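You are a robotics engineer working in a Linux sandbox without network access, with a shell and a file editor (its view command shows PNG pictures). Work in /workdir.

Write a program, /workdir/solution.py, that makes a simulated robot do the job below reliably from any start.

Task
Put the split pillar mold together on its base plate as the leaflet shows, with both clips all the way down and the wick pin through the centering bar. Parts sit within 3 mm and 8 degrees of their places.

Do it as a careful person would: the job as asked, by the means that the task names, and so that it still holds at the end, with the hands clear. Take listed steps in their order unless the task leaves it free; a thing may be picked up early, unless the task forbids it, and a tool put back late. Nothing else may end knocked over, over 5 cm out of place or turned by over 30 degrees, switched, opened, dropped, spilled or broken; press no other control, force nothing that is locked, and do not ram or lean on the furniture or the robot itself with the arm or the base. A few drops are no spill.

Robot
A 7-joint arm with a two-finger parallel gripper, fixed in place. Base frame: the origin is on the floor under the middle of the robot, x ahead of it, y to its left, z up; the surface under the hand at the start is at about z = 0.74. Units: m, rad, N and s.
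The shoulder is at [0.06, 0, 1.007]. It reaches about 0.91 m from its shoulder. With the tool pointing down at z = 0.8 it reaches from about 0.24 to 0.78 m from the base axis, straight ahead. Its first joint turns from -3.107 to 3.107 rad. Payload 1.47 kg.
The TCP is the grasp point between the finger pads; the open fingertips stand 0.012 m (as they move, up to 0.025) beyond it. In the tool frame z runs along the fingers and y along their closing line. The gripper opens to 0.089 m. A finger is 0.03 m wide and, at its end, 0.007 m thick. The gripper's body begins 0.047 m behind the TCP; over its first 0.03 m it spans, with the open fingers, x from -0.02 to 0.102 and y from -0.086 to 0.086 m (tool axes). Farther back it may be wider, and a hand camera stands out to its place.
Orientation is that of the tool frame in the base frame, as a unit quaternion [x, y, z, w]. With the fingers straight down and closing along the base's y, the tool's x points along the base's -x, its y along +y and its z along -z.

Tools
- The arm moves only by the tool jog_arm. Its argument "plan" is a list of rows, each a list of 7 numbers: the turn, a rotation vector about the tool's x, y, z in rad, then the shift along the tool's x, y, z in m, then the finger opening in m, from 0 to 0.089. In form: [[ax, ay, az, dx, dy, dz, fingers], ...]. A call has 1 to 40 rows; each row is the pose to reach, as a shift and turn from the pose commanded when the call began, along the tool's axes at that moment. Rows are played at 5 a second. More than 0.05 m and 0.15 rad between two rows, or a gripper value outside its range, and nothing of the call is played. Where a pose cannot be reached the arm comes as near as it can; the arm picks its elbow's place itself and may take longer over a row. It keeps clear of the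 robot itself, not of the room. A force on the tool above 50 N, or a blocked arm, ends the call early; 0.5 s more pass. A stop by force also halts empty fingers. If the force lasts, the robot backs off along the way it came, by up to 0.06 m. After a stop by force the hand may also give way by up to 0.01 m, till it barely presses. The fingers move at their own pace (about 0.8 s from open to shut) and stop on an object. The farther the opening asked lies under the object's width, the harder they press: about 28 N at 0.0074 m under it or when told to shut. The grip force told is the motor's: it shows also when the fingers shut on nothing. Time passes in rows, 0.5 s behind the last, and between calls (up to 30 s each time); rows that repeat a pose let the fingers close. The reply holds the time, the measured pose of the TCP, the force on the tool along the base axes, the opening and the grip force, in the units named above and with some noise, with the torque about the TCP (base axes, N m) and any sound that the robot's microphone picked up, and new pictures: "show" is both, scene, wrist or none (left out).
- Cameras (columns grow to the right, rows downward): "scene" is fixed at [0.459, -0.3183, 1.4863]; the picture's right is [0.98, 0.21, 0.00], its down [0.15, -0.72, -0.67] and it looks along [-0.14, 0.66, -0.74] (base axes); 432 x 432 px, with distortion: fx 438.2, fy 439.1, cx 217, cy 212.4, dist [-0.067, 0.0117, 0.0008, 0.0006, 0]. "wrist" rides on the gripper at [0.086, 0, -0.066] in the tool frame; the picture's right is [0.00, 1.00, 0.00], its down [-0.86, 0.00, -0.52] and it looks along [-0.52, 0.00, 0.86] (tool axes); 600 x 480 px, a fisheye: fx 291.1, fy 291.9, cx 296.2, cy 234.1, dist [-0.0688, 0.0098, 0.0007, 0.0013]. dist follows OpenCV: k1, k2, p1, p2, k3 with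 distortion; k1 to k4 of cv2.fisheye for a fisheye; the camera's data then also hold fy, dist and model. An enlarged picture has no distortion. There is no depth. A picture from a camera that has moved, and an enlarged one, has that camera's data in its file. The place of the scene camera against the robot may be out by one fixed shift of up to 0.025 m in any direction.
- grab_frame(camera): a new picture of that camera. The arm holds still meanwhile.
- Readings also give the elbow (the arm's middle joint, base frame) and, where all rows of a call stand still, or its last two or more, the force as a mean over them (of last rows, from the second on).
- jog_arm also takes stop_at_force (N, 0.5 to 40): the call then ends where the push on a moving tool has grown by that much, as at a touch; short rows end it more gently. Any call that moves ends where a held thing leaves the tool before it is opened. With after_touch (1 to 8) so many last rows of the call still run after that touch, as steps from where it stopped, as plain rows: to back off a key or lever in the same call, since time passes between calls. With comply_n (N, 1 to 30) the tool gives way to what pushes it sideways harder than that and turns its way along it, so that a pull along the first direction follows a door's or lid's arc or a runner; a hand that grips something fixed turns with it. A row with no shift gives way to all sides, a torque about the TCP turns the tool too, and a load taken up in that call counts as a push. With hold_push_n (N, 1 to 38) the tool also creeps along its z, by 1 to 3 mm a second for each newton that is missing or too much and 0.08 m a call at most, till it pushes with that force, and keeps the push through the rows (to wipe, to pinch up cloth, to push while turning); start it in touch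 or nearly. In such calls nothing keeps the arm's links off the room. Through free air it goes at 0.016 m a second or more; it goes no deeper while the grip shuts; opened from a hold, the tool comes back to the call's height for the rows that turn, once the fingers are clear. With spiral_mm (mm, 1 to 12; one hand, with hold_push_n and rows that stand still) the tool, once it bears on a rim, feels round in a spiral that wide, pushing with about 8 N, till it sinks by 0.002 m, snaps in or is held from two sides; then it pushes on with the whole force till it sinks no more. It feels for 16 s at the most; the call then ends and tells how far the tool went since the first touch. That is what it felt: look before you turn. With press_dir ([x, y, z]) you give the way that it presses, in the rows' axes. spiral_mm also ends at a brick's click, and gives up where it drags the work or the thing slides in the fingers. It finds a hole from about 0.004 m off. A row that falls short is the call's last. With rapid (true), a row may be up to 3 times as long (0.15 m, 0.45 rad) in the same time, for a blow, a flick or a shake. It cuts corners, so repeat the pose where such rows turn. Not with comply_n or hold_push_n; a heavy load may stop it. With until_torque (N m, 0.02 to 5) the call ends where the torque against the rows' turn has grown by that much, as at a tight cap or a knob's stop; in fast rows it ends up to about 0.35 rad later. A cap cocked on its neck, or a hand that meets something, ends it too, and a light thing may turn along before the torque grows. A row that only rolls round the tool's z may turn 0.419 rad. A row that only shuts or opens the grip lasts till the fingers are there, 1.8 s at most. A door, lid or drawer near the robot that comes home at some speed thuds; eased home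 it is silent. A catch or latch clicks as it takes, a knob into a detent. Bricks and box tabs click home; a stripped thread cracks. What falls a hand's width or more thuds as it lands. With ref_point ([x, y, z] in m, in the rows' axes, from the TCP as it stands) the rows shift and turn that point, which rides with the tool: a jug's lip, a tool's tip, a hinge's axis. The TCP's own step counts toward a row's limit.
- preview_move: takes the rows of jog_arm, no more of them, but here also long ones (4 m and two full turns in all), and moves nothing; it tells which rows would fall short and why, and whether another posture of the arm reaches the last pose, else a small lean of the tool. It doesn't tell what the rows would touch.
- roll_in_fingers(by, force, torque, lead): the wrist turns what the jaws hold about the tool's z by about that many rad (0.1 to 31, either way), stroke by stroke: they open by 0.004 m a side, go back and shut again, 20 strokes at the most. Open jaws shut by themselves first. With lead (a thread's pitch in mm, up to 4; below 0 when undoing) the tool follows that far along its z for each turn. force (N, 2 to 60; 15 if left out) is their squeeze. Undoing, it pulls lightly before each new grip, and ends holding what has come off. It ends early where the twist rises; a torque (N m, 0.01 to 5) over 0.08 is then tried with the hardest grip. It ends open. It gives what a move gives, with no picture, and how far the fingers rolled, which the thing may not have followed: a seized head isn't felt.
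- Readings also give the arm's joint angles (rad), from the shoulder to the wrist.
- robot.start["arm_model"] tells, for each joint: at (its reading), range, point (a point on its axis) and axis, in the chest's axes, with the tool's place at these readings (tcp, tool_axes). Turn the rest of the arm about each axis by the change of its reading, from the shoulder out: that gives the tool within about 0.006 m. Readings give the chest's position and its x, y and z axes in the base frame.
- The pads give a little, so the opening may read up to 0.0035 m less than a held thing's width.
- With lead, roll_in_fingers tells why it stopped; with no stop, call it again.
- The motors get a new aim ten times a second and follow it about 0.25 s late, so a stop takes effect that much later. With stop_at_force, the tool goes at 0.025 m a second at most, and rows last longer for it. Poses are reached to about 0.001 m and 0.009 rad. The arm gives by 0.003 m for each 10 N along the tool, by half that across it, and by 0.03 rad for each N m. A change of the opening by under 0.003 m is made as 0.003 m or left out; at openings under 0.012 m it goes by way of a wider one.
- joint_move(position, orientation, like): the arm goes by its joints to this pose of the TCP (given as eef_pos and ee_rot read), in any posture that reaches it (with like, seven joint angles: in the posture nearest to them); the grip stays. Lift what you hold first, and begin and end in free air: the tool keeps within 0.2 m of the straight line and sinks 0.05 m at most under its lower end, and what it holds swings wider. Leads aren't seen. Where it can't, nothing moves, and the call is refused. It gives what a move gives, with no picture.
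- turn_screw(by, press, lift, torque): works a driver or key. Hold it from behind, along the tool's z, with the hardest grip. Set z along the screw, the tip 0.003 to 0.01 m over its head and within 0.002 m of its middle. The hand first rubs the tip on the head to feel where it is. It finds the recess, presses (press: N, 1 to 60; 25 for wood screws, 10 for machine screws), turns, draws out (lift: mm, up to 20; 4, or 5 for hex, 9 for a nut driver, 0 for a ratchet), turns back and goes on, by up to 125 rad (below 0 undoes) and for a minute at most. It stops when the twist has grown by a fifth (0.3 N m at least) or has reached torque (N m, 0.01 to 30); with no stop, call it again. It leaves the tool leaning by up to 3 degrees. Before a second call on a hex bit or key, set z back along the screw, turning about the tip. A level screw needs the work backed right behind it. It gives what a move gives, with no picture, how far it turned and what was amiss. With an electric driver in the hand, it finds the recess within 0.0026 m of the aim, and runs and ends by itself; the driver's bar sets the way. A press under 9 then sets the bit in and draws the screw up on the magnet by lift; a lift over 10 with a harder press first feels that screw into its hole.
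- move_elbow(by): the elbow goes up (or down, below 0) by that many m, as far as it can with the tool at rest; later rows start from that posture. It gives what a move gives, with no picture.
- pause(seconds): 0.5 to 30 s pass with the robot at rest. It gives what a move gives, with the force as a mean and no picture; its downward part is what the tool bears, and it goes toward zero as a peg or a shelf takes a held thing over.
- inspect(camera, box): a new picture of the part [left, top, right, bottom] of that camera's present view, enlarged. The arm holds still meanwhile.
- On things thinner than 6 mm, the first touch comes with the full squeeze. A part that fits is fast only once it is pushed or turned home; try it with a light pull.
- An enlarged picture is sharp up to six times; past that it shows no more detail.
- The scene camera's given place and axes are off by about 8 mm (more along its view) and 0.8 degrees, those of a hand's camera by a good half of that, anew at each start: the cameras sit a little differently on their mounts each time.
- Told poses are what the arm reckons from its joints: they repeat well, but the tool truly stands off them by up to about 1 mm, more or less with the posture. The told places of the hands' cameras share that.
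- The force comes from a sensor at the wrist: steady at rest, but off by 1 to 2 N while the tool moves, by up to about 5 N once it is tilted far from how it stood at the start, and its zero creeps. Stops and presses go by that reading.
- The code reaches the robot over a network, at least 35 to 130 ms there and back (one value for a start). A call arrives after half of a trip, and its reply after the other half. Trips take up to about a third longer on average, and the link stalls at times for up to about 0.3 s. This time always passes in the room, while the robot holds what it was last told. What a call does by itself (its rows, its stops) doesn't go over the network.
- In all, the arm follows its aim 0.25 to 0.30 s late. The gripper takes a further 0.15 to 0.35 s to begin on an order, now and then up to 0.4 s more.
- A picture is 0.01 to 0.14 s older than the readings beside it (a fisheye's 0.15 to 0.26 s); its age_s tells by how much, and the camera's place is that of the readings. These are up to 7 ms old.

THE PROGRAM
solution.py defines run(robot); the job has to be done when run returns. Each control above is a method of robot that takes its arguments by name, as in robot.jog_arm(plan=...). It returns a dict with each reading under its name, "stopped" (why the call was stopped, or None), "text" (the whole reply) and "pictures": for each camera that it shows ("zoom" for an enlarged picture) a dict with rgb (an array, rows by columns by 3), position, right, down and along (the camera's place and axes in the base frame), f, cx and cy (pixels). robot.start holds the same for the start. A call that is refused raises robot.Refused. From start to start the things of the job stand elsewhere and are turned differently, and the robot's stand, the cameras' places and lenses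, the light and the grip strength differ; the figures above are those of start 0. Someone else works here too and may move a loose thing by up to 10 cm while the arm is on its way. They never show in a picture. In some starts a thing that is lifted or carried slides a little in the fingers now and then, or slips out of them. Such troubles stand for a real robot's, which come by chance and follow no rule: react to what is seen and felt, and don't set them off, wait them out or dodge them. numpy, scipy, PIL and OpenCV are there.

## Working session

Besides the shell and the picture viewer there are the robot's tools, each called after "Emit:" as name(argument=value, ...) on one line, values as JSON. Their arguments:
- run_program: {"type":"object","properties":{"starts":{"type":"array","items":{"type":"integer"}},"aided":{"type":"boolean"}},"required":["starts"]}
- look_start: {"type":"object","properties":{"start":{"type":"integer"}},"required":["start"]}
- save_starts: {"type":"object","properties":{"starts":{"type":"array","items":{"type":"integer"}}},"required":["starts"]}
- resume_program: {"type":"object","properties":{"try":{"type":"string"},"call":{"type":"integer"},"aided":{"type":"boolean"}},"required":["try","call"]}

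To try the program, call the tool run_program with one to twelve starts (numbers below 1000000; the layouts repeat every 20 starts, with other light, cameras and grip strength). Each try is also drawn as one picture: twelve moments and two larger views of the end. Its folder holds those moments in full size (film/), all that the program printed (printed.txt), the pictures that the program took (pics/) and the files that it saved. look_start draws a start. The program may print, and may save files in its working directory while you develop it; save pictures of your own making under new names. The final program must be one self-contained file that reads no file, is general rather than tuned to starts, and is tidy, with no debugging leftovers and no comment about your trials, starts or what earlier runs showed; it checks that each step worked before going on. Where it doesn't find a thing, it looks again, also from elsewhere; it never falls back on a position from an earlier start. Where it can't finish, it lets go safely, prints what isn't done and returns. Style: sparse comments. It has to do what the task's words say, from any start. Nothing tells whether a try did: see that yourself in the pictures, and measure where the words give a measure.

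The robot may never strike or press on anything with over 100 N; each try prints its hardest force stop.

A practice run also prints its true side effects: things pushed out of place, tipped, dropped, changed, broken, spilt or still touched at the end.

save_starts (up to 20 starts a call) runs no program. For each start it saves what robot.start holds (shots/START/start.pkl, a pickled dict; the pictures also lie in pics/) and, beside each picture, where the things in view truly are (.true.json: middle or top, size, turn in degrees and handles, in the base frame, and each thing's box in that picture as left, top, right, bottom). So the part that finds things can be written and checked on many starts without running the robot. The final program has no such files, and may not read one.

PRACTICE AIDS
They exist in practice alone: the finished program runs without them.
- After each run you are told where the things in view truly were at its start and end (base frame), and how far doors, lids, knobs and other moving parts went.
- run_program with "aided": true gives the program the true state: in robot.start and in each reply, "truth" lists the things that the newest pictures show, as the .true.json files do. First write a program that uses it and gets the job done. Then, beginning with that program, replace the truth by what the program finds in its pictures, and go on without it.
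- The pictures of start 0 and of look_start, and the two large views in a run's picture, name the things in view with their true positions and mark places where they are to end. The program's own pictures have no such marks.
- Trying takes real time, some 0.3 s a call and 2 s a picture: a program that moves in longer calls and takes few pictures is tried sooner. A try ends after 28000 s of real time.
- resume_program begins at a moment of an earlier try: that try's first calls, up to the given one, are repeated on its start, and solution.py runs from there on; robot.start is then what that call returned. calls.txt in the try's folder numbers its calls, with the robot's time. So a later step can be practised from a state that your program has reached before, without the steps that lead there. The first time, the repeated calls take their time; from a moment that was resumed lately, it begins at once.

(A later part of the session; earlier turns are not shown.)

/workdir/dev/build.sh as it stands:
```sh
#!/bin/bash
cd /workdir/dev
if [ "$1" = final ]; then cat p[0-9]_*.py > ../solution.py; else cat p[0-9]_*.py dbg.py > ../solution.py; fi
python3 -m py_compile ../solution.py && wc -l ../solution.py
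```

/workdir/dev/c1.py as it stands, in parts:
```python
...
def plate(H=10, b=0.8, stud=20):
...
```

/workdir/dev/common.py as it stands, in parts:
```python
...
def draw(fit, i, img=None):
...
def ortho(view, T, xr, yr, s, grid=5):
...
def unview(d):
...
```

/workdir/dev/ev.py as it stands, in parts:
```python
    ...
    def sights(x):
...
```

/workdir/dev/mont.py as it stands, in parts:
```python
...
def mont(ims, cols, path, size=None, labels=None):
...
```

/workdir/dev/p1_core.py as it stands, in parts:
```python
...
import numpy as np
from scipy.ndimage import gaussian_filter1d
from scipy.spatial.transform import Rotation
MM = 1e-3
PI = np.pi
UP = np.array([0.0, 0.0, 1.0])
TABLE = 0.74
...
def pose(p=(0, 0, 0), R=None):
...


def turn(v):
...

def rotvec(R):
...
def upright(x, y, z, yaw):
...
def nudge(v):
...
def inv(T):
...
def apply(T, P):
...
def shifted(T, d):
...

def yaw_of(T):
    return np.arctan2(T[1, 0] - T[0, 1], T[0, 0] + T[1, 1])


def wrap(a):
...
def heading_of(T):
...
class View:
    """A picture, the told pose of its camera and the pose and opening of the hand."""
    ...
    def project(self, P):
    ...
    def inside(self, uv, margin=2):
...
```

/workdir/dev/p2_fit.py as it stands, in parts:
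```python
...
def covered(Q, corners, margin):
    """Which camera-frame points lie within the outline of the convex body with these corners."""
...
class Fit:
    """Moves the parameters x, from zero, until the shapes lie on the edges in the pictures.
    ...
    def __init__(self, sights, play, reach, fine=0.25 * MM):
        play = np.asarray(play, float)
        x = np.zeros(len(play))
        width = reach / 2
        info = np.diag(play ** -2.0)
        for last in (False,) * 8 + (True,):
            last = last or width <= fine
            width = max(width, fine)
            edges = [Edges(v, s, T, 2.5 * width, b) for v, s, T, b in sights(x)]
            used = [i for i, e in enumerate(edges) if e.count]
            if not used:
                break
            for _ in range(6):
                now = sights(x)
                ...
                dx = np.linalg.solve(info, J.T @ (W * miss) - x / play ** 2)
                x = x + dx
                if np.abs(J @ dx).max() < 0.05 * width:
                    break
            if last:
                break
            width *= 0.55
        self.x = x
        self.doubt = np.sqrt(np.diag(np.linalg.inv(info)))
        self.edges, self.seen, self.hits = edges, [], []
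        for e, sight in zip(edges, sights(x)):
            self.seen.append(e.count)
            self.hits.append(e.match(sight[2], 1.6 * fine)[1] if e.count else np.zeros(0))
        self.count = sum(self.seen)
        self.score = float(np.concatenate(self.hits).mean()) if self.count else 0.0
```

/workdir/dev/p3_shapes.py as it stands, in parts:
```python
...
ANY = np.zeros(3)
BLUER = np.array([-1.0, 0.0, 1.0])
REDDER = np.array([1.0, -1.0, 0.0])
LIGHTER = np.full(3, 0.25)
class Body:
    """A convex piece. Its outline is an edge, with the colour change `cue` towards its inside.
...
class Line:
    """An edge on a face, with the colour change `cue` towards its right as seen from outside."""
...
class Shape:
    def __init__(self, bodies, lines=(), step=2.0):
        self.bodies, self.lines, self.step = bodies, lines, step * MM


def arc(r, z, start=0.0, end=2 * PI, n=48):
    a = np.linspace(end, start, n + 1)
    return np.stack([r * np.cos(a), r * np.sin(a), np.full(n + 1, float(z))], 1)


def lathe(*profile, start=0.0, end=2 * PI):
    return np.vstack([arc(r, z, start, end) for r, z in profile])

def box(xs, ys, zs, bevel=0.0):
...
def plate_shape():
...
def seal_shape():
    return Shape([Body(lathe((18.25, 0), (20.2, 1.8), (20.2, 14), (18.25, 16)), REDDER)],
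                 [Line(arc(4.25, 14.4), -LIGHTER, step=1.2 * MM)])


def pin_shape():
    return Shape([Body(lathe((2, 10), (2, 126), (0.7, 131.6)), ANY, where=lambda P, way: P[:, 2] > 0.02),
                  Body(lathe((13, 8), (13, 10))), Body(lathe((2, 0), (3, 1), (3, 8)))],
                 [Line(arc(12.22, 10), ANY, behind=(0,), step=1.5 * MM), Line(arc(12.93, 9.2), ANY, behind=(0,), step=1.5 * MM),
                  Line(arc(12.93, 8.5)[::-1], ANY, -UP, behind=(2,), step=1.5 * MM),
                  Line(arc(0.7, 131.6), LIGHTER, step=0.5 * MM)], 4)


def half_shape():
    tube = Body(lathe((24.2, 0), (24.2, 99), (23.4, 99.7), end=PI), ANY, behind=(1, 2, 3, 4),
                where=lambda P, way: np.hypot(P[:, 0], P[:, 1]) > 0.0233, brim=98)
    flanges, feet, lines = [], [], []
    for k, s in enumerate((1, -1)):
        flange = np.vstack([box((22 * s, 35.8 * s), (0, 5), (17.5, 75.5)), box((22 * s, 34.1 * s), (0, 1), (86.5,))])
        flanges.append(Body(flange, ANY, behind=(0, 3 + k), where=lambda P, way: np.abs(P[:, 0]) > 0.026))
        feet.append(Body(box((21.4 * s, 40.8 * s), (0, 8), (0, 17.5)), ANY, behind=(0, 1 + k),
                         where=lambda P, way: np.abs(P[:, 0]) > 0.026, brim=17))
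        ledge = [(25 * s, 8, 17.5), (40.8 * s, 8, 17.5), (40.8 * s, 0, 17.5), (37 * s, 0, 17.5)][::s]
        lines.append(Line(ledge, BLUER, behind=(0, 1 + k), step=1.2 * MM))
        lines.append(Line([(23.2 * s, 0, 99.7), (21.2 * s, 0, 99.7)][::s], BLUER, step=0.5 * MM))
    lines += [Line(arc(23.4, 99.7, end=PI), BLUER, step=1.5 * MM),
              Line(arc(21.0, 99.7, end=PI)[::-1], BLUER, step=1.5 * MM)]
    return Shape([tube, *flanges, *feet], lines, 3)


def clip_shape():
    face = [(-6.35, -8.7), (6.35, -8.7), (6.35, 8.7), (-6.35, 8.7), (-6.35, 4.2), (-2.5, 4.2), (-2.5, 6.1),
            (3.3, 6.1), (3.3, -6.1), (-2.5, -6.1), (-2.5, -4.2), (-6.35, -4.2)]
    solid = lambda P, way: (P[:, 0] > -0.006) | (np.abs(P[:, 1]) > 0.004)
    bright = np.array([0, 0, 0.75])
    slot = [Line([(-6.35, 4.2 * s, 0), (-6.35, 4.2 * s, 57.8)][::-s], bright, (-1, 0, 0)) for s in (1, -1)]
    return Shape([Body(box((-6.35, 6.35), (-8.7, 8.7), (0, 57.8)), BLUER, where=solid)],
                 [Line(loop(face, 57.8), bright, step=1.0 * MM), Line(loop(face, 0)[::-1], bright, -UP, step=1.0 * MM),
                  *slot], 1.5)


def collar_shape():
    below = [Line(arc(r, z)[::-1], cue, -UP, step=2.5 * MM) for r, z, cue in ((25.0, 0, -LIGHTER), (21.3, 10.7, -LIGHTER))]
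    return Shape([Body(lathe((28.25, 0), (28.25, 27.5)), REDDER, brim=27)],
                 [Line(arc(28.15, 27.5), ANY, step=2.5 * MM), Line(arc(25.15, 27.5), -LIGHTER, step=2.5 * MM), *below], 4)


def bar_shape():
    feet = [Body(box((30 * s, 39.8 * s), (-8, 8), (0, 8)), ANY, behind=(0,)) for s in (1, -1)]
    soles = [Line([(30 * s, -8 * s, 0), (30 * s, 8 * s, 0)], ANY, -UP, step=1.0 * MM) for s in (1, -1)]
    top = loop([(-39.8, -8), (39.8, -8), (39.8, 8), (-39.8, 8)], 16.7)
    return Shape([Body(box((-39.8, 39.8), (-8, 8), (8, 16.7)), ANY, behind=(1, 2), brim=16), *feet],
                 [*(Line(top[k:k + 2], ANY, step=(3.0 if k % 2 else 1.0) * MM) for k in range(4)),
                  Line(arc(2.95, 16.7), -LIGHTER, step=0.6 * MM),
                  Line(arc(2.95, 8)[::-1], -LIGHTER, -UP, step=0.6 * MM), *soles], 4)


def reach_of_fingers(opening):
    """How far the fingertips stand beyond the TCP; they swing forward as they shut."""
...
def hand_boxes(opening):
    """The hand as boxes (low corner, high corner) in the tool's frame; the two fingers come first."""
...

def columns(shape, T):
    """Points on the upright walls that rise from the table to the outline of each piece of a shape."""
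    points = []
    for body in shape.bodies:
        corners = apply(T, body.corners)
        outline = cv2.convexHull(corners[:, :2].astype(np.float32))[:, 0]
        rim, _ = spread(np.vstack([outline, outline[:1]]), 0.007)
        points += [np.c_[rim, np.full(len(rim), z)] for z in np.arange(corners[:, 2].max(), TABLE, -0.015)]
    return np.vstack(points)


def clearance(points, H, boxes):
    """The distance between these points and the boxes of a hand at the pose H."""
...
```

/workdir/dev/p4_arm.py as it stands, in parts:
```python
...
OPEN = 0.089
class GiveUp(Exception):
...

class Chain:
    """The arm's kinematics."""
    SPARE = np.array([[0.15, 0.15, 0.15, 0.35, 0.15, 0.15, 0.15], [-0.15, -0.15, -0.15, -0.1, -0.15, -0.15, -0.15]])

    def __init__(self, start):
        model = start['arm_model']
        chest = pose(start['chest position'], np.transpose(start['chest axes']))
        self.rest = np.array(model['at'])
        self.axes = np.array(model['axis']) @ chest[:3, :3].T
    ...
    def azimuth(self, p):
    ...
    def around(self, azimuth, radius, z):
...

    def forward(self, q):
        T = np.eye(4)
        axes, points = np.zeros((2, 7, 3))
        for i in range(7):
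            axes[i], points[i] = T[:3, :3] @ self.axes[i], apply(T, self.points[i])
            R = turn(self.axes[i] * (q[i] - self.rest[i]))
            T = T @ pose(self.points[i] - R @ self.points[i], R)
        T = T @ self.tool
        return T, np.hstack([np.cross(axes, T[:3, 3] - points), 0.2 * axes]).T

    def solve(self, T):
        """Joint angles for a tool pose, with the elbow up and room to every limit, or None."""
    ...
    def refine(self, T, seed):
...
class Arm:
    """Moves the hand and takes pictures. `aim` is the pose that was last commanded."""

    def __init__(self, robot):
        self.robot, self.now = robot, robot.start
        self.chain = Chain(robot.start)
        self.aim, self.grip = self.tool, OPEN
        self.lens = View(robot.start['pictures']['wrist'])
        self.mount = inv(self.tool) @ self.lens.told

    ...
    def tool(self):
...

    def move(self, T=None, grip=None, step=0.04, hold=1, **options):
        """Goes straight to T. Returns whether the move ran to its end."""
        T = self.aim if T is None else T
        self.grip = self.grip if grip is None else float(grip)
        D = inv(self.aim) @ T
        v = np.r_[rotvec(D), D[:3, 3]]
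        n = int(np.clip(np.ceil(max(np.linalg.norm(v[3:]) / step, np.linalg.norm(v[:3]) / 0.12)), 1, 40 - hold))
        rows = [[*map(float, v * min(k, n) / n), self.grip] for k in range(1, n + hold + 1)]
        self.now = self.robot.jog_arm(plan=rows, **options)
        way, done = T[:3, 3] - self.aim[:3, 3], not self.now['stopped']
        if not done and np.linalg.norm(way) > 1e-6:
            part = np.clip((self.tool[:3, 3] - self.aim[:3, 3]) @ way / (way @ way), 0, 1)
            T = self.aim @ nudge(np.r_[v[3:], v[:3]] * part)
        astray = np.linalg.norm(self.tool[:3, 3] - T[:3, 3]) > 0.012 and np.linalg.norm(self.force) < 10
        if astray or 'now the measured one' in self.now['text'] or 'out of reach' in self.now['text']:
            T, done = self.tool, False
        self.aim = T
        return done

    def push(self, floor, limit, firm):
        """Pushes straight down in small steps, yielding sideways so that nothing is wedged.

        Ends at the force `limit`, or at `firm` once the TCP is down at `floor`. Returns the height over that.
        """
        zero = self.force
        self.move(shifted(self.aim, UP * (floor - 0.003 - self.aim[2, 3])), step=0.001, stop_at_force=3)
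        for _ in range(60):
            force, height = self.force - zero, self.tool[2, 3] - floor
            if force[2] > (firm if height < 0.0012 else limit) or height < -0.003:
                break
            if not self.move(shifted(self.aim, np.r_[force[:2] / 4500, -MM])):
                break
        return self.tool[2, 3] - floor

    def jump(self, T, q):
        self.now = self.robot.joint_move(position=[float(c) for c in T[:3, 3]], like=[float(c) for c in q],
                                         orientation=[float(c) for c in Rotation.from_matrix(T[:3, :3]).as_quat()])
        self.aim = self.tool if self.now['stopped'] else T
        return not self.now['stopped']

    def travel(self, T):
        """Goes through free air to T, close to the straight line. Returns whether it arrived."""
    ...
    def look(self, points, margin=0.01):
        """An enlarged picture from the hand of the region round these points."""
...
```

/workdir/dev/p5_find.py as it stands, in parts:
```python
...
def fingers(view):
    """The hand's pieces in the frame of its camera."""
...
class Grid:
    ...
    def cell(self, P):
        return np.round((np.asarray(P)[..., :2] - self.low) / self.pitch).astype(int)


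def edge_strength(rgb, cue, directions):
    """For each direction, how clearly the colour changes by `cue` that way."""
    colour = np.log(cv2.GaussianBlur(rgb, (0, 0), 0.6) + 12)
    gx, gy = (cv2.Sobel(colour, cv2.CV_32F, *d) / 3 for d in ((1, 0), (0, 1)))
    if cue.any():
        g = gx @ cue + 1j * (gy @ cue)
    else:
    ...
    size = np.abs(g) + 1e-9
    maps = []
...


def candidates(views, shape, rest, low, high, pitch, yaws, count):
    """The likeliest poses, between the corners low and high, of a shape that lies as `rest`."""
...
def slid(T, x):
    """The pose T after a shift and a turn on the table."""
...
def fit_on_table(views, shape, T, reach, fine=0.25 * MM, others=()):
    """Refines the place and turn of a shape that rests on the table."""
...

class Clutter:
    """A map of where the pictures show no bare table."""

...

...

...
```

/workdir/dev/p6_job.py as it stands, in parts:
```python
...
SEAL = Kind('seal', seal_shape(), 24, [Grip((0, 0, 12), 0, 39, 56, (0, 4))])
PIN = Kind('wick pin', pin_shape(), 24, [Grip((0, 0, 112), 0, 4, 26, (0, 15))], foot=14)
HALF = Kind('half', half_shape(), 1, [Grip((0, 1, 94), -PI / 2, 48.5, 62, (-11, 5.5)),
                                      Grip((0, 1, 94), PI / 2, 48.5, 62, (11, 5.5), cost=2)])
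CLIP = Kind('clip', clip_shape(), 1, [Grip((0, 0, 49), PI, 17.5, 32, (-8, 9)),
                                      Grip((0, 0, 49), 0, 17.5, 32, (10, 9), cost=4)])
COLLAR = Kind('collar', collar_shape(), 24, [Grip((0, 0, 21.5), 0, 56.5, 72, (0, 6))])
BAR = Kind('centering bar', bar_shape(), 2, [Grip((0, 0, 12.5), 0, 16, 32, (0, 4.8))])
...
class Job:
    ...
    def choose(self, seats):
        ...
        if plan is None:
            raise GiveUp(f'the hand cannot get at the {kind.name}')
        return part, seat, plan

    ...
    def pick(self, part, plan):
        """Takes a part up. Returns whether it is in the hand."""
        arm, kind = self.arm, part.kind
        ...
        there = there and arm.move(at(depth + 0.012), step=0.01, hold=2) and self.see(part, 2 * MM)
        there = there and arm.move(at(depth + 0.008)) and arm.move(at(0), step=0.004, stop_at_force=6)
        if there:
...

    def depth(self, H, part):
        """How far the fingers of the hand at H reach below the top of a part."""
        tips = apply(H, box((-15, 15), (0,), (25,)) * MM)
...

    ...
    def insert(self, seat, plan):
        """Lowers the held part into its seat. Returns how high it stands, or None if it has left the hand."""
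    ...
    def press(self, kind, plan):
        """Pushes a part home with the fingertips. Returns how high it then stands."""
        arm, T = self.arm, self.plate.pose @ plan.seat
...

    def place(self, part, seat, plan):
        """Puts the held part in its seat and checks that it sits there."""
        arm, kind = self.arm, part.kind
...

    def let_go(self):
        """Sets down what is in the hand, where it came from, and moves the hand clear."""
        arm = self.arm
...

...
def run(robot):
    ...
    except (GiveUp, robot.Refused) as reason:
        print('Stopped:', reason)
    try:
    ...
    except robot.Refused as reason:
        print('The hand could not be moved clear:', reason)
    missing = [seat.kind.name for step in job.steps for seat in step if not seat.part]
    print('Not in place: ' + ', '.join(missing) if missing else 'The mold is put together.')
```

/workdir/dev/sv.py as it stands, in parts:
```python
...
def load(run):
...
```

View /workdir/view/a.png

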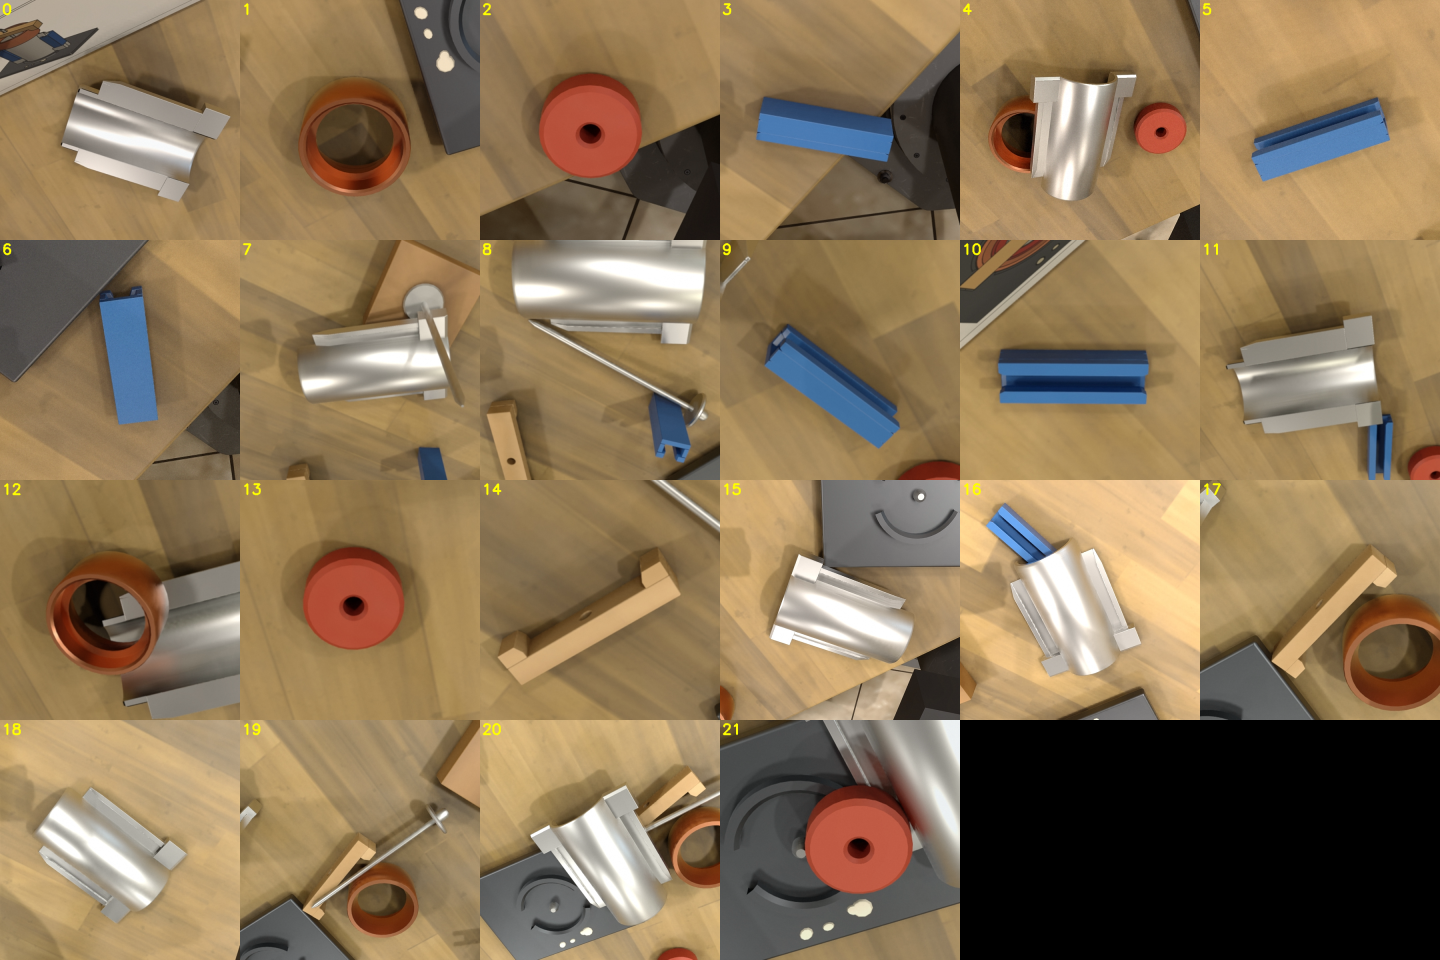

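```bash
cd /workdir/dev; python3 - <<'E'
import pickle
for i,c in enumerate(pickle.load(open('cases.pkl','rb'))): t=c['truth']; print(i,c['kind'],t.get('tilt'),t['centre'][2],len(c['far']),len(c['near']),end=' | ')
E
cat >> p5_find.py <<'E'
E
python3 - <<'E'
s=open('/workdir/dev/p5_find.py').read()
s=s.replace('''class Clutter:''','''def fit_freely(views, shape, T, reach, fine=0.25 * MM):
    """Refines the whole pose of a shape."""
    middle = apply(T, shape.middle)
    at = lambda x: pose(middle) @ nudge(x) @ pose(-middle) @ T
    blockers = [fingers(v) for v in views]
    fit = Fit(lambda x: [(v, shape, inv(v.cam) @ at(x), b) for v, b in zip(views, blockers)],
              [2 * reach] * 3 + [0.3] * 3, reach, fine)
    fit.pose = at(fit.x)
    return fit


class Clutter:''')
open('/workdir/dev/p5_find.py','w').write(s)
s=open('/workdir/dev/p3_shapes.py').read()
s=s.replace('''        self.bodies, self.lines, self.step = bodies, lines, step * MM
''','''        self.bodies, self.lines, self.step = bodies, lines, step * MM
        self.corners = np.vstack([b.corners for b in bodies])
        self.middle = (self.corners.min(0) + self.corners.max(0)) / 2
        self.size = np.linalg.norm(self.corners - self.middle, axis=1).max()

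    def lying(self, tip):
        """The pose on the table, with its middle over the origin, after the turn `tip` from upright."""
        T = pose(R=turn(tip))
        return shifted(T, np.r_[-apply(T, self.middle)[:2], TABLE - apply(T, self.corners)[:, 2].min()])
''')
open('/workdir/dev/p3_shapes.py','w').write(s)
E
cat > t_any.py <<'E'
from common import *
C=pickle.load(open('cases.pkl','rb'))
Q=PI/2
K={k.name:k for k in (SEAL,PIN,HALF,CLIP,COLLAR,BAR)}
TIPS={'seal':[(0,0,0),(Q,0,0)],'wick pin':[(1.66,0,0)],'half':[(0,0,0),(Q,0,0),(-Q,0,0)],'clip':[(0,0,0),(Q,0,0),(0,Q,0),(0,-Q,0)],
      'collar':[(0,0,0),(Q,0,0),(PI,0,0)],'centering bar':[(0,0,0),(Q,0,0),(PI,0,0)]}
def yaws(kind,tip):
    return [0.0] if kind.round and abs(np.sin(tip[0]))<0.1 else np.arange(0,2*PI,min(0.2,0.004/kind.shape.size))
def search(kind,views,low,high,pitch,count):
    out=[]
    for tip in TIPS[kind.name]:
        for match,T in candidates(views,kind.shape,kind.shape.lying(tip),low,high,pitch,yaws(kind,tip),count):
            out.append((match,T))
    return out
ims=[]
sel=[int(a) for a in sys.argv[1:]] or range(len(C))
for i in sel:
    c=C[i]; kind=K[c['kind']]; far=[unview(v) for v in c['far']]; near=[unview(v) for v in c['near']]; ctr=np.array(c['truth']['centre'])
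    t=time.time(); mid=lambda T:apply(T,kind.shape.middle)
    res=[]
    for match,T in search(kind,far,c['spot']-0.33,c['spot']+0.33,1.5*MM,3):
        vs=[v for v in far if v.inside(v.project(mid(T)),-30)]
        if vs:
            f=fit_on_table(vs,kind.shape,T,3*MM,0.5*MM); res.append((match*f.score,np.linalg.norm((mid(f.pose)-ctr)[:2])))
    res.sort(reverse=True)
    good=[k for k,r in enumerate(res) if r[1]<0.025]; bad=[r[0] for r in res if r[1]>0.04]
    s='far rank %s %.2f vs %.2f (%.0fs)'%(good[0] if good else None,res[good[0]][0] if good else 0,bad[0] if bad else 0,time.time()-t); t=time.time()
    fits=[fit_freely(near,kind.shape,T,6*MM,0.4*MM) for m,T in search(kind,near,ctr-0.03,ctr+0.03,1.5*MM,2)]
    best=max(fits,key=lambda f:f.score); s0=best.score; rng=np.random.default_rng(0)
    for k in range(20):
        if best.score>0.62: break
        T=best.pose; m=mid(T); T=pose(m)@nudge(np.r_[rng.normal(0,0.004,3),rng.normal(0,0.2,3)])@pose(-m)@T
        f=fit_freely(near,kind.shape,T,6*MM,0.4*MM)
        if f.score>best.score: best=f
    tilt=np.degrees(np.arccos(best.pose[2,2]))
    print(i,kind.name,s,'near',np.round(sorted([f.score for f in fits])[::-1][:4],2),'-> %.2f'%best.score,'err',((mid(best.pose)-ctr)*1e3).round(1),'tilt %.0f/%s'%(tilt,c['truth'].get('tilt')),'%.0fs'%(time.time()-t),flush=True)
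    ims.append(draw(best,1))
mont(ims,6,'/workdir/view/a.png',(260,260))
E
python3 t_any.py
```

```text
0 half 90 0.752 2 4 | 1 collar 180 0.754 2 4 | 2 seal 0 0.748 2 4 | 3 clip 90 0.749 2 4 | 4 half 90 0.769 2 4 | 5 clip 90 0.749 2 4 | 6 clip 90 0.746 2 4 | 7 half 92 0.765 2 4 | 8 wick pin 95 0.747 1 4 | 9 clip 90 0.749 2 4 | 10 clip 90 0.746 2 4 | 11 half 90 0.752 2 4 | 12 collar 162 0.762 2 4 | 13 seal 0 0.748 2 4 | 14 centering bar 90 0.748 2 4 | 15 half 91 0.759 2 4 | 16 half 90 0.752 2 4 | 17 centering bar 90 0.748 2 4 | 18 half 90 0.752 2 4 | 19 wick pin 87 0.756 2 4 | 20 half 90 0.77 2 4 | 21 seal 178 0.767 2 4 | 0 half far rank 0 0.48 vs 0.15 (1s) near [0.59 0.27 0.23 0.16] -> 0.59 err [-0.6  0.7  1.6] tilt 90/90 5s
1 collar far rank 0 0.40 vs 0.15 (1s) near [0.61 0.54 0.26 0.25] -> 0.61 err [-0.6  0.5 -0.1] tilt 0/180 5s
2 seal far rank 0 0.61 vs 0.16 (0s) near [0.81 0.37 0.08 0.07] -> 0.81 err [-0.7  1.   0.7] tilt 0/0 1s
3 clip far rank None 0.00 vs 0.19 (1s) near [0.62 0.4  0.34 0.24] -> 0.62 err [-0.3  0.6  1. ] tilt 90/90 2s
4 half far rank 0 0.36 vs 0.23 (1s) near [0.33 0.3  0.24 0.21] -> 0.33 err [  0.1   8.3 -12. ] tilt 87/90 5s
5 clip far rank 0 0.51 vs 0.16 (1s) near [0.59 0.37 0.36 0.28] -> 0.59 err [-0.2 -0.3  0.5] tilt 90/90 6s
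6 clip far rank 0 0.60 vs 0.24 (1s) near [0.77 0.49 0.43 0.4 ] -> 0.77 err [ 0.6 -0.3  1.2] tilt 90/90 2s
7 half far rank 0 0.24 vs 0.11 (1s) near [0.41 0.4  0.17 0.14] -> 0.43 err [  2.8  -5.4 -15.9] tilt 93/92 5s
8 wick pin far rank 0 0.53 vs 0.30 (0s) near [0.52 0.37] -> 0.54 err [ 0.   0.6 -0.7] tilt 95/95 3s
9 clip far rank 0 0.62 vs 0.13 (1s) near [0.58 0.42 0.33 0.24] -> 0.58 err [-0.8  0.  -0.1] tilt 90/90 7s
10 clip far rank None 0.00 vs 0.33 (1s) near [0.68 0.65 0.49 0.41] -> 0.68 err [-0.7  0.7  0. ] tilt 90/90 2s
11 half far rank None 0.00 vs 0.19 (1s) near [0.56 0.26 0.24 0.18] -> 0.56 err [-0.9  0.   0.4] tilt 90/90 5s
12 collar far rank 0 0.35 vs 0.06 (1s) near [0.51 0.46 0.28 0.25] -> 0.51 err [-0.9 -0.7 -0.3] tilt 162/162 5s
13 seal far rank 0 0.60 vs 0.20 (0s) near [0.77 0.38 0.07 0.04] -> 0.77 err [-0.9  0.1 -0.3] tilt 0/0 1s
14 centering bar far rank 0 0.35 vs 0.24 (1s) near [0.56 0.44 0.22 0.15] -> 0.56 err [-0.8  0.1 -0.2] tilt 91/90 5s
15 half far rank 0 0.44 vs 0.09 (1s) near [0.55 0.46 0.22 0.17] -> 0.55 err [-0.4 -0.2 -0.1] tilt 90/91 5s
16 half far rank 0 0.50 vs 0.12 (1s) near [0.52 0.23 0.22 0.21] -> 0.53 err [0.3 0.1 0.3] tilt 90/90 5s
17 centering bar far rank 0 0.50 vs 0.22 (1s) near [0.52 0.47 0.34 0.32] -> 0.52 err [-0.3 -0.   0.5] tilt 90/90 5s
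18 half far rank 0 0.40 vs 0.11 (2s) near [0.46 0.23 0.22 0.14] -> 0.47 err [-0.6  0.3  0.6] tilt 90/90 5s
19 wick pin far rank 0 0.52 vs 0.27 (0s) near [0.41 0.33] -> 0.42 err [-14.8   9.7  -7.1] tilt 85/87 3s
20 half far rank 0 0.44 vs 0.22 (1s) near [0.42 0.26 0.19 0.18] -> 0.42 err [  1.6  -2.  -18.2] tilt 93/90 5s
21 seal far rank 0 0.22 vs 0.16 (0s) near [0.72 0.2  0.19 0.15] -> 0.72 err [-0.1 -0.2  0.5] tilt 0/178 1s
```

```bash
cd /workdir/dev; cat > /tmp/o.py <<'E'
import sys; sys.path.insert(0,'/workdir/dev')
from common import *
C=pickle.load(open('cases.pkl','rb'))
ims=[]
for i,shape,z in ((1,COLLAR.shape,0.0275),(13,SEAL.shape,0.016),(21,SEAL.shape,0.016)):
    c=C[i]; near=[unview(v) for v in c['near']]; ctr=np.array(c['truth']['centre'])
    f=fit_freely(near,shape,pose(ctr-shape.middle),3*MM)
    T=f.pose; print(i,T[:3,3],f.score)
    for k in (0,2):
        R=31 if i==1 else 23
        ims.append(ortho(near[k],T@pose((0,0,z)),(-R,R),(-R,R),250/R,0))
    if i==1:
        for z2 in (0.0275-0.0107,0.0275-0.008,0.0275-0.013):
            ims.append(np.mean([ortho(v,T@pose((0,0,z2)),(-R,R),(-R,R),250/R,0) for v in near],0).astype(np.uint8))
mont(ims,5,'/workdir/view/a.png',(330,330))
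E
python3 /tmp/o.py
```

```text
1 [0.312 0.437 0.74 ] 0.4820913332596023
13 [0.433 0.245 0.74 ] 0.6581965468485464
21 [0.232 0.443 0.76 ] 0.6093445359023416
```

View /workdir/view/a.png

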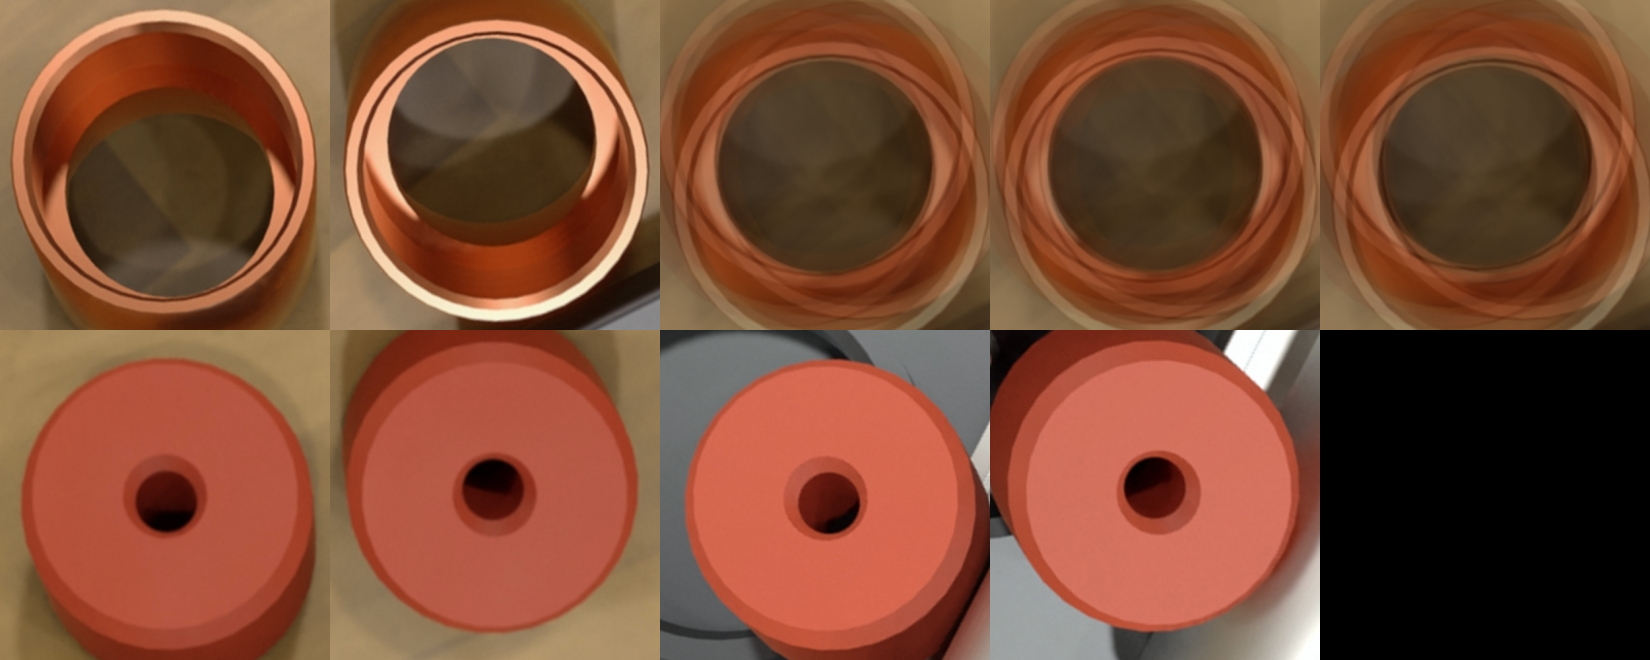

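```bash
cd /workdir/dev; cat > /tmp/o.py <<'E'
import sys; sys.path.insert(0,'/workdir/dev')
from common import *
C=pickle.load(open('cases.pkl','rb'))
ims=[]
for i,ks in ((10,(0,1,2,3)),(6,(0,1,2,3))):
    for k in ks:
        v=unview(C[i]['near'][k]); ims.append(np.clip(v.rgb[100:500,100:500]*1.4,0,255).astype(np.uint8))
mont(ims,4,'/workdir/view/a.png',(400,400))
E
python3 /tmp/o.py
```

```text
(no output)
```

View /workdir/view/a.png

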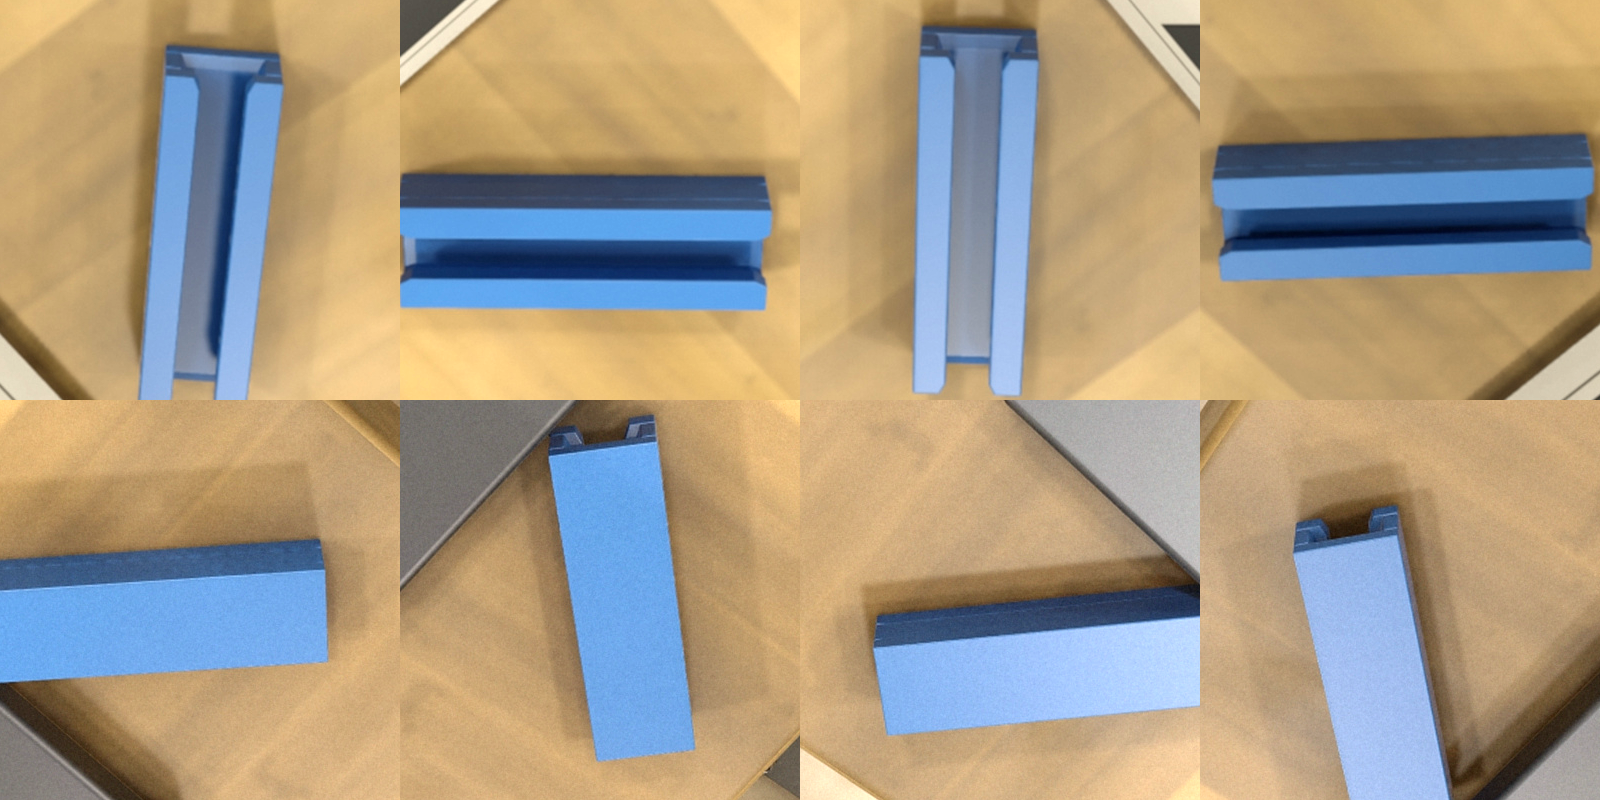

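```bash
cd /workdir/dev; python3 - <<'E'
s=open('p1_core.py').read()
s=s.replace('from scipy.ndimage import gaussian_filter1d','from scipy.ndimage import gaussian_filter1d, maximum_filter1d')
s=s.replace('''def yaw_of(T):''','''def about(p, D):
    """The motion D, taken about the point p."""
    return pose(p) @ D @ pose(-np.asarray(p, float))


def apart(A, B):
    return np.linalg.norm((A - B)[:2, 3])


def yaw_of(T):''')
open('p1_core.py','w').write(s)

s=open('p2_fit.py').read()
s=s.replace("        info = np.diag(play ** -2.0)\n        for last","        for last")
s=s.replace("        self.doubt = np.sqrt(np.diag(np.linalg.inv(info)))\n","")
s=s.replace('''        self.edges, self.seen, self.hits = edges, [], []
        for e, sight in zip(edges, sights(x)):
            self.seen.append(e.count)
            self.hits.append(e.match(sight[2], 1.6 * fine)[1] if e.count else np.zeros(0))
        self.count = sum(self.seen)
''','''        self.edges = edges
        self.hits = [e.match(s[2], 1.6 * fine)[1] if e.count else np.zeros(0) for e, s in zip(edges, sights(x))]
        self.count = sum(e.count for e in edges)
''')
open('p2_fit.py','w').write(s)

s=open('p3_shapes.py').read()
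s=s.replace("Body(lathe((2, 0), (3, 1), (3, 8)))],","Body(lathe((2, 0), (3, 1), (3, 8)), ANY, behind=(1,))],")
s=s.replace("Line([(-6.35, 4.2 * s, 0), (-6.35, 4.2 * s, 57.8)][::-s]","Line([(-6.35, 3.2 * s, 2), (-6.35, 3.2 * s, 56)][::-s]")
s=s.replace('''                 [Line(arc(4.25, 14.4), -LIGHTER, step=1.2 * MM)])''','''                 [Line(arc(4.25, 14.4), -LIGHTER, step=1.2 * MM), Line(arc(4.25, 1.6)[::-1], -LIGHTER, -UP, step=1.2 * MM)])''')
a=s.index('def collar_shape'); b=s.index('def bar_shape')
s=s[:a]+'''def collar_shape():
    rims = [Line(arc(r, z)[::s], cue, UP * s, step=2.5 * MM)
            for r, cue in ((28.15, ANY), (25.15, -LIGHTER)) for z, s in ((27.5, 1), (0, -1))]
    return Shape([Body(lathe((28.25, 0), (28.25, 27.5)), REDDER, brim=27)], rims, 4)


def throat_shape():
    """The narrowest ring inside the collar, which lies nearer to its lower end."""
    return Shape([Body(lathe((28.25, 0), (28.25, 27.5)))], [Line(arc(20.1, 10.7), ANY, UP * s) for s in (1, -1)])


'''+s[b:]
s=s.replace('''def half_shape():
''','''def rim_shape():
    lines = [Line([(23.2 * s, 0, 99.7), (21.2 * s, 0, 99.7)][::s], BLUER, step=0.5 * MM) for s in (1, -1)]
    return Shape([Body(arc(24, 99.7, end=PI))], lines + [Line(arc(23.4, 99.7, end=PI), BLUER, step=1.5 * MM),
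                                                         Line(arc(21.0, 99.7, end=PI)[::-1], BLUER, step=1.5 * MM)])


def half_shape():
''')
s=s.replace("    flanges, feet, lines = [], [], []\n","    flanges, feet, lines = [], [], rim_shape().lines\n")
s=s.replace('''        lines.append(Line([(23.2 * s, 0, 99.7), (21.2 * s, 0, 99.7)][::s], BLUER, step=0.5 * MM))
    lines += [Line(arc(23.4, 99.7, end=PI), BLUER, step=1.5 * MM),
              Line(arc(21.0, 99.7, end=PI)[::-1], BLUER, step=1.5 * MM)]
''','')
s=s.replace('''def columns(shape, T):''','''def lattice(low, high, pitch):
    """Points that fill a box, its corners among them."""
    axes = [np.linspace(a, b, 1 + int(np.ceil((b - a) / pitch))) for a, b in zip(low, high)]
    return np.stack(np.meshgrid(*axes), -1).reshape(-1, 3)


def columns(shape, T):''')
s=s.replace("for z in np.arange(corners[:, 2].max(), TABLE, -0.015)]","for z in np.arange(corners[:, 2].max(), TABLE - 0.015, -0.015)]")
open('p3_shapes.py','w').write(s)

s=open('p4_arm.py').read()
s=s.replace('''class Chain:''','''class Slipped(Exception):
    pass


class Chain:''')
s=s.replace('''    def forward(self, q):
        T = np.eye(4)''','''    def joints(self, q):
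        """The pose of the tool, and each joint's axis with a point on it."""
        T = np.eye(4)''')
s=s.replace('''        T = T @ self.tool
        return T, np.hstack([np.cross(axes, T[:3, 3] - points), 0.2 * axes]).T
''','''        return T @ self.tool, axes, points

    def forward(self, q):
        T, axes, points = self.joints(q)
        return T, np.hstack([np.cross(axes, T[:3, 3] - points), 0.2 * axes]).T

    def underside(self, q):
        """Points under the forearm and the wrist."""
        T, axes, points = self.joints(q)
        core = np.vstack([np.linspace(points[3], points[5], 6), points[5] + np.outer((-0.05, 0.05), axes[5]),
                          points[6] - np.outer((0, 0.05, 0.1), T[:3, 2])])
        return np.vstack([core + d for d in box((-0.025, 0.025), (-0.025, 0.025), (-0.05,))])
''')
a=s.index('    def move(self'); b=s.index('    def push(self')
s=s[:a]+'''    def heed(self, reply):
        """Takes in a reply. Returns whether its call ran to its end."""
        self.now = reply
        if self.holding and (self.opening < self.holding - 0.003 or 'left the tool' in (reply['stopped'] or '')):
            self.aim, self.holding = self.tool, None
            raise Slipped
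        return not reply['stopped']

    def play(self, path, **options):
        """Passes through these poses in one call. Returns whether it got to the last."""
        steps = [inv(self.aim) @ T for T in path]
        rows = [[*map(float, rotvec(D)), *map(float, D[:3, 3]), self.grip] for D in steps]
        done = self.heed(self.robot.jog_arm(plan=rows, **options))
        T = path[-1]
        way = T[:3, 3] - self.aim[:3, 3]
        if not done and np.linalg.norm(way) > 1e-6:
            share = np.clip((self.tool[:3, 3] - self.aim[:3, 3]) @ way / (way @ way), 0, 1)
            T = self.aim @ nudge(np.r_[steps[-1][:3, 3], rotvec(steps[-1])] * share)
        astray = np.linalg.norm(self.tool[:3, 3] - T[:3, 3]) > 0.012 and np.linalg.norm(self.force) < 10
        if astray or 'now the measured one' in self.now['text'] or 'out of reach' in self.now['text']:
            T, done = self.tool, False
        self.aim = T
        return done

    def move(self, T=None, grip=None, step=0.04, hold=1, **options):
        """Goes straight to T. Returns whether the move ran to its end."""
        D = np.eye(4) if T is None else inv(self.aim) @ T
        if grip is not None:
            self.grip, self.holding = float(grip), None
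        v = np.r_[D[:3, 3], rotvec(D)]
        n = int(np.clip(np.ceil(max(np.linalg.norm(v[:3]) / step, np.linalg.norm(v[3:]) / 0.12)), 1, 40 - hold))
        return self.play([self.aim @ nudge(v * min(k, n) / n) for k in range(1, n + hold + 1)], **options)

    def follow(self, path):
        """Passes through any number of poses. Returns whether it got to the last."""
        while path:
            turned = [np.linalg.norm(rotvec(inv(self.aim) @ T)) > 1.8 for T in path[:40]]
            n = (turned + [True]).index(True)
            if not self.play(path[:n]):
                return False
            path = path[n:]
        return True

'''+s[b:]
s=s.replace('''        self.now = self.robot.joint_move(position=[float(c) for c in T[:3, 3]], like=[float(c) for c in q],
                                         orientation=[float(c) for c in Rotation.from_matrix(T[:3, :3]).as_quat()])
        self.aim = self.tool if self.now['stopped'] else T
        return not self.now['stopped']
''','''        done = self.heed(self.robot.joint_move(position=T[:3, 3].tolist(), like=q.tolist(),
                                               orientation=Rotation.from_matrix(T[:3, :3]).as_quat().tolist()))
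        self.aim = T if done else self.tool
        return done
''')
s=s.replace("        self.aim, self.grip = self.tool, OPEN\n","        self.aim, self.grip, self.holding = self.tool, OPEN, None\n")
s=s.replace('''"""Moves the hand and takes pictures. `aim` is the pose that was last commanded."""''','''"""Moves the hand and takes pictures. `aim` is the last commanded pose, `holding` the width of what is held."""''')
open('p4_arm.py','w').write(s)

s=open('p5_find.py').read()
s=s.replace('''    middle = apply(T, shape.middle)
    at = lambda x: pose(middle) @ nudge(x) @ pose(-middle) @ T
''','''    at = lambda x: about(apply(T, shape.middle), nudge(x)) @ T
''')
s=s.replace('''        return np.round((np.asarray(P)[..., :2] - self.low) / self.pitch).astype(int)
''','''        return np.round((np.asarray(P)[..., :2] - self.low) / self.pitch).astype(int)

    def read(self, values, P):
        i, j = np.clip(self.cell(P), 0, np.array(values.shape[::-1]) - 1).T
        return values[j, i]
''')
a=s.index('class Clutter')
s=s[:a]+'''class Ground:
    """A map of the bench: where it begins, as seen from the robot, and where unknown things stand on it."""

    def __init__(self, views, low, high):
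        self.grid = grid = Grid(low, high, 0.005)
        layers = [(area, np.log(rgb + 8), valid) for area, rgb, valid in grid.layers(views, TABLE)]
        tints = [np.diff(colour, axis=2) for _, colour, _ in layers]
        wood = np.median(np.vstack([t[l[2]] for t, l in zip(tints, layers)]), axis=0)
        bare = np.zeros(grid.X.shape, np.uint8)
        for (area, _, valid), tint in zip(layers, tints):
            bare[area] |= valid & (np.abs(tint - wood) < [0.1, 0.17]).all(2)
        bare = cv2.morphologyEx(bare, cv2.MORPH_CLOSE, np.ones((3, 3), np.uint8))
        bare = cv2.morphologyEx(bare, cv2.MORPH_OPEN, np.ones((5, 5), np.uint8))
        _, labels, stats, _ = cv2.connectedComponentsWithStats(bare)
        top = labels == 1 + stats[1:, cv2.CC_STAT_AREA].argmax()
        ray, radius = (np.arctan2(grid.Y, grid.X) * 25 + 80).astype(int), np.hypot(grid.X, grid.Y)
        edge = np.full(160, np.inf)
        np.minimum.at(edge, ray[top], radius[top])
        self.bench = radius >= edge[ray]
        self.taken = (self.bench & ~top).astype(np.uint8)
        self.inland = cv2.distanceTransform(self.bench.astype(np.uint8), cv2.DIST_L2, 3) * grid.pitch

    def forget(self, p, radius):
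        cv2.circle(self.taken, self.grid.cell(p).tolist(), int(radius / self.grid.pitch), 0, -1)

    def relief(self, solids):
        """The height of the bench with these convex solids on it, each widened by 2 cm."""
        height = (TABLE + 0.18 * self.taken).astype(np.float32)
        for corners in solids:
            mask = cv2.fillConvexPoly(np.zeros_like(self.taken), cv2.convexHull(self.grid.cell(corners).astype(np.int32)), 1)
            height = np.maximum(height, mask * np.float32(corners[:, 2].max()))
        return cv2.dilate(height, cv2.getStructuringElement(cv2.MORPH_ELLIPSE, (9, 9)))

    def free_spots(self, relief, allowed, size):
        """Spots among the allowed cells with this much room round them, the roomiest first."""
        room = cv2.distanceTransform((self.bench & (relief < TABLE + MM)).astype(np.uint8), cv2.DIST_L2, 3)
        room *= self.grid.pitch * allowed
        spots = []
        while len(spots) < 8 and room.max() > size:
            j, i = np.unravel_index(room.argmax(), room.shape)
            spots.append(np.array([self.grid.X[j, i], self.grid.Y[j, i], TABLE]))
            cv2.circle(room, (int(i), int(j)), int(0.05 / self.grid.pitch), 0, -1)
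        return spots
'''
open('p5_find.py','w').write(s)
E
git -C /workdir status >/dev/null 2>&1; mv p6_job.py old/p6_job_022.py
cat > p6_parts.py <<'E'


# ---------------------------------------------------------------- the parts and their seats

class Grip:
    """A way to take a part to its seat (mm): the point between the two faces, the hand's heading, their
    distance, the opening on the way in, and where the point lies on the pad (along it and from its tip)."""

    def __init__(self, point, heading, width, gap, pad, cost=0, pitches=(0, 0.1, -0.1, 0.2, -0.2, 0.3, -0.3, 0.4, 0.5)):
        self.point, self.pad = np.array(point) * MM, np.array(pad) * MM
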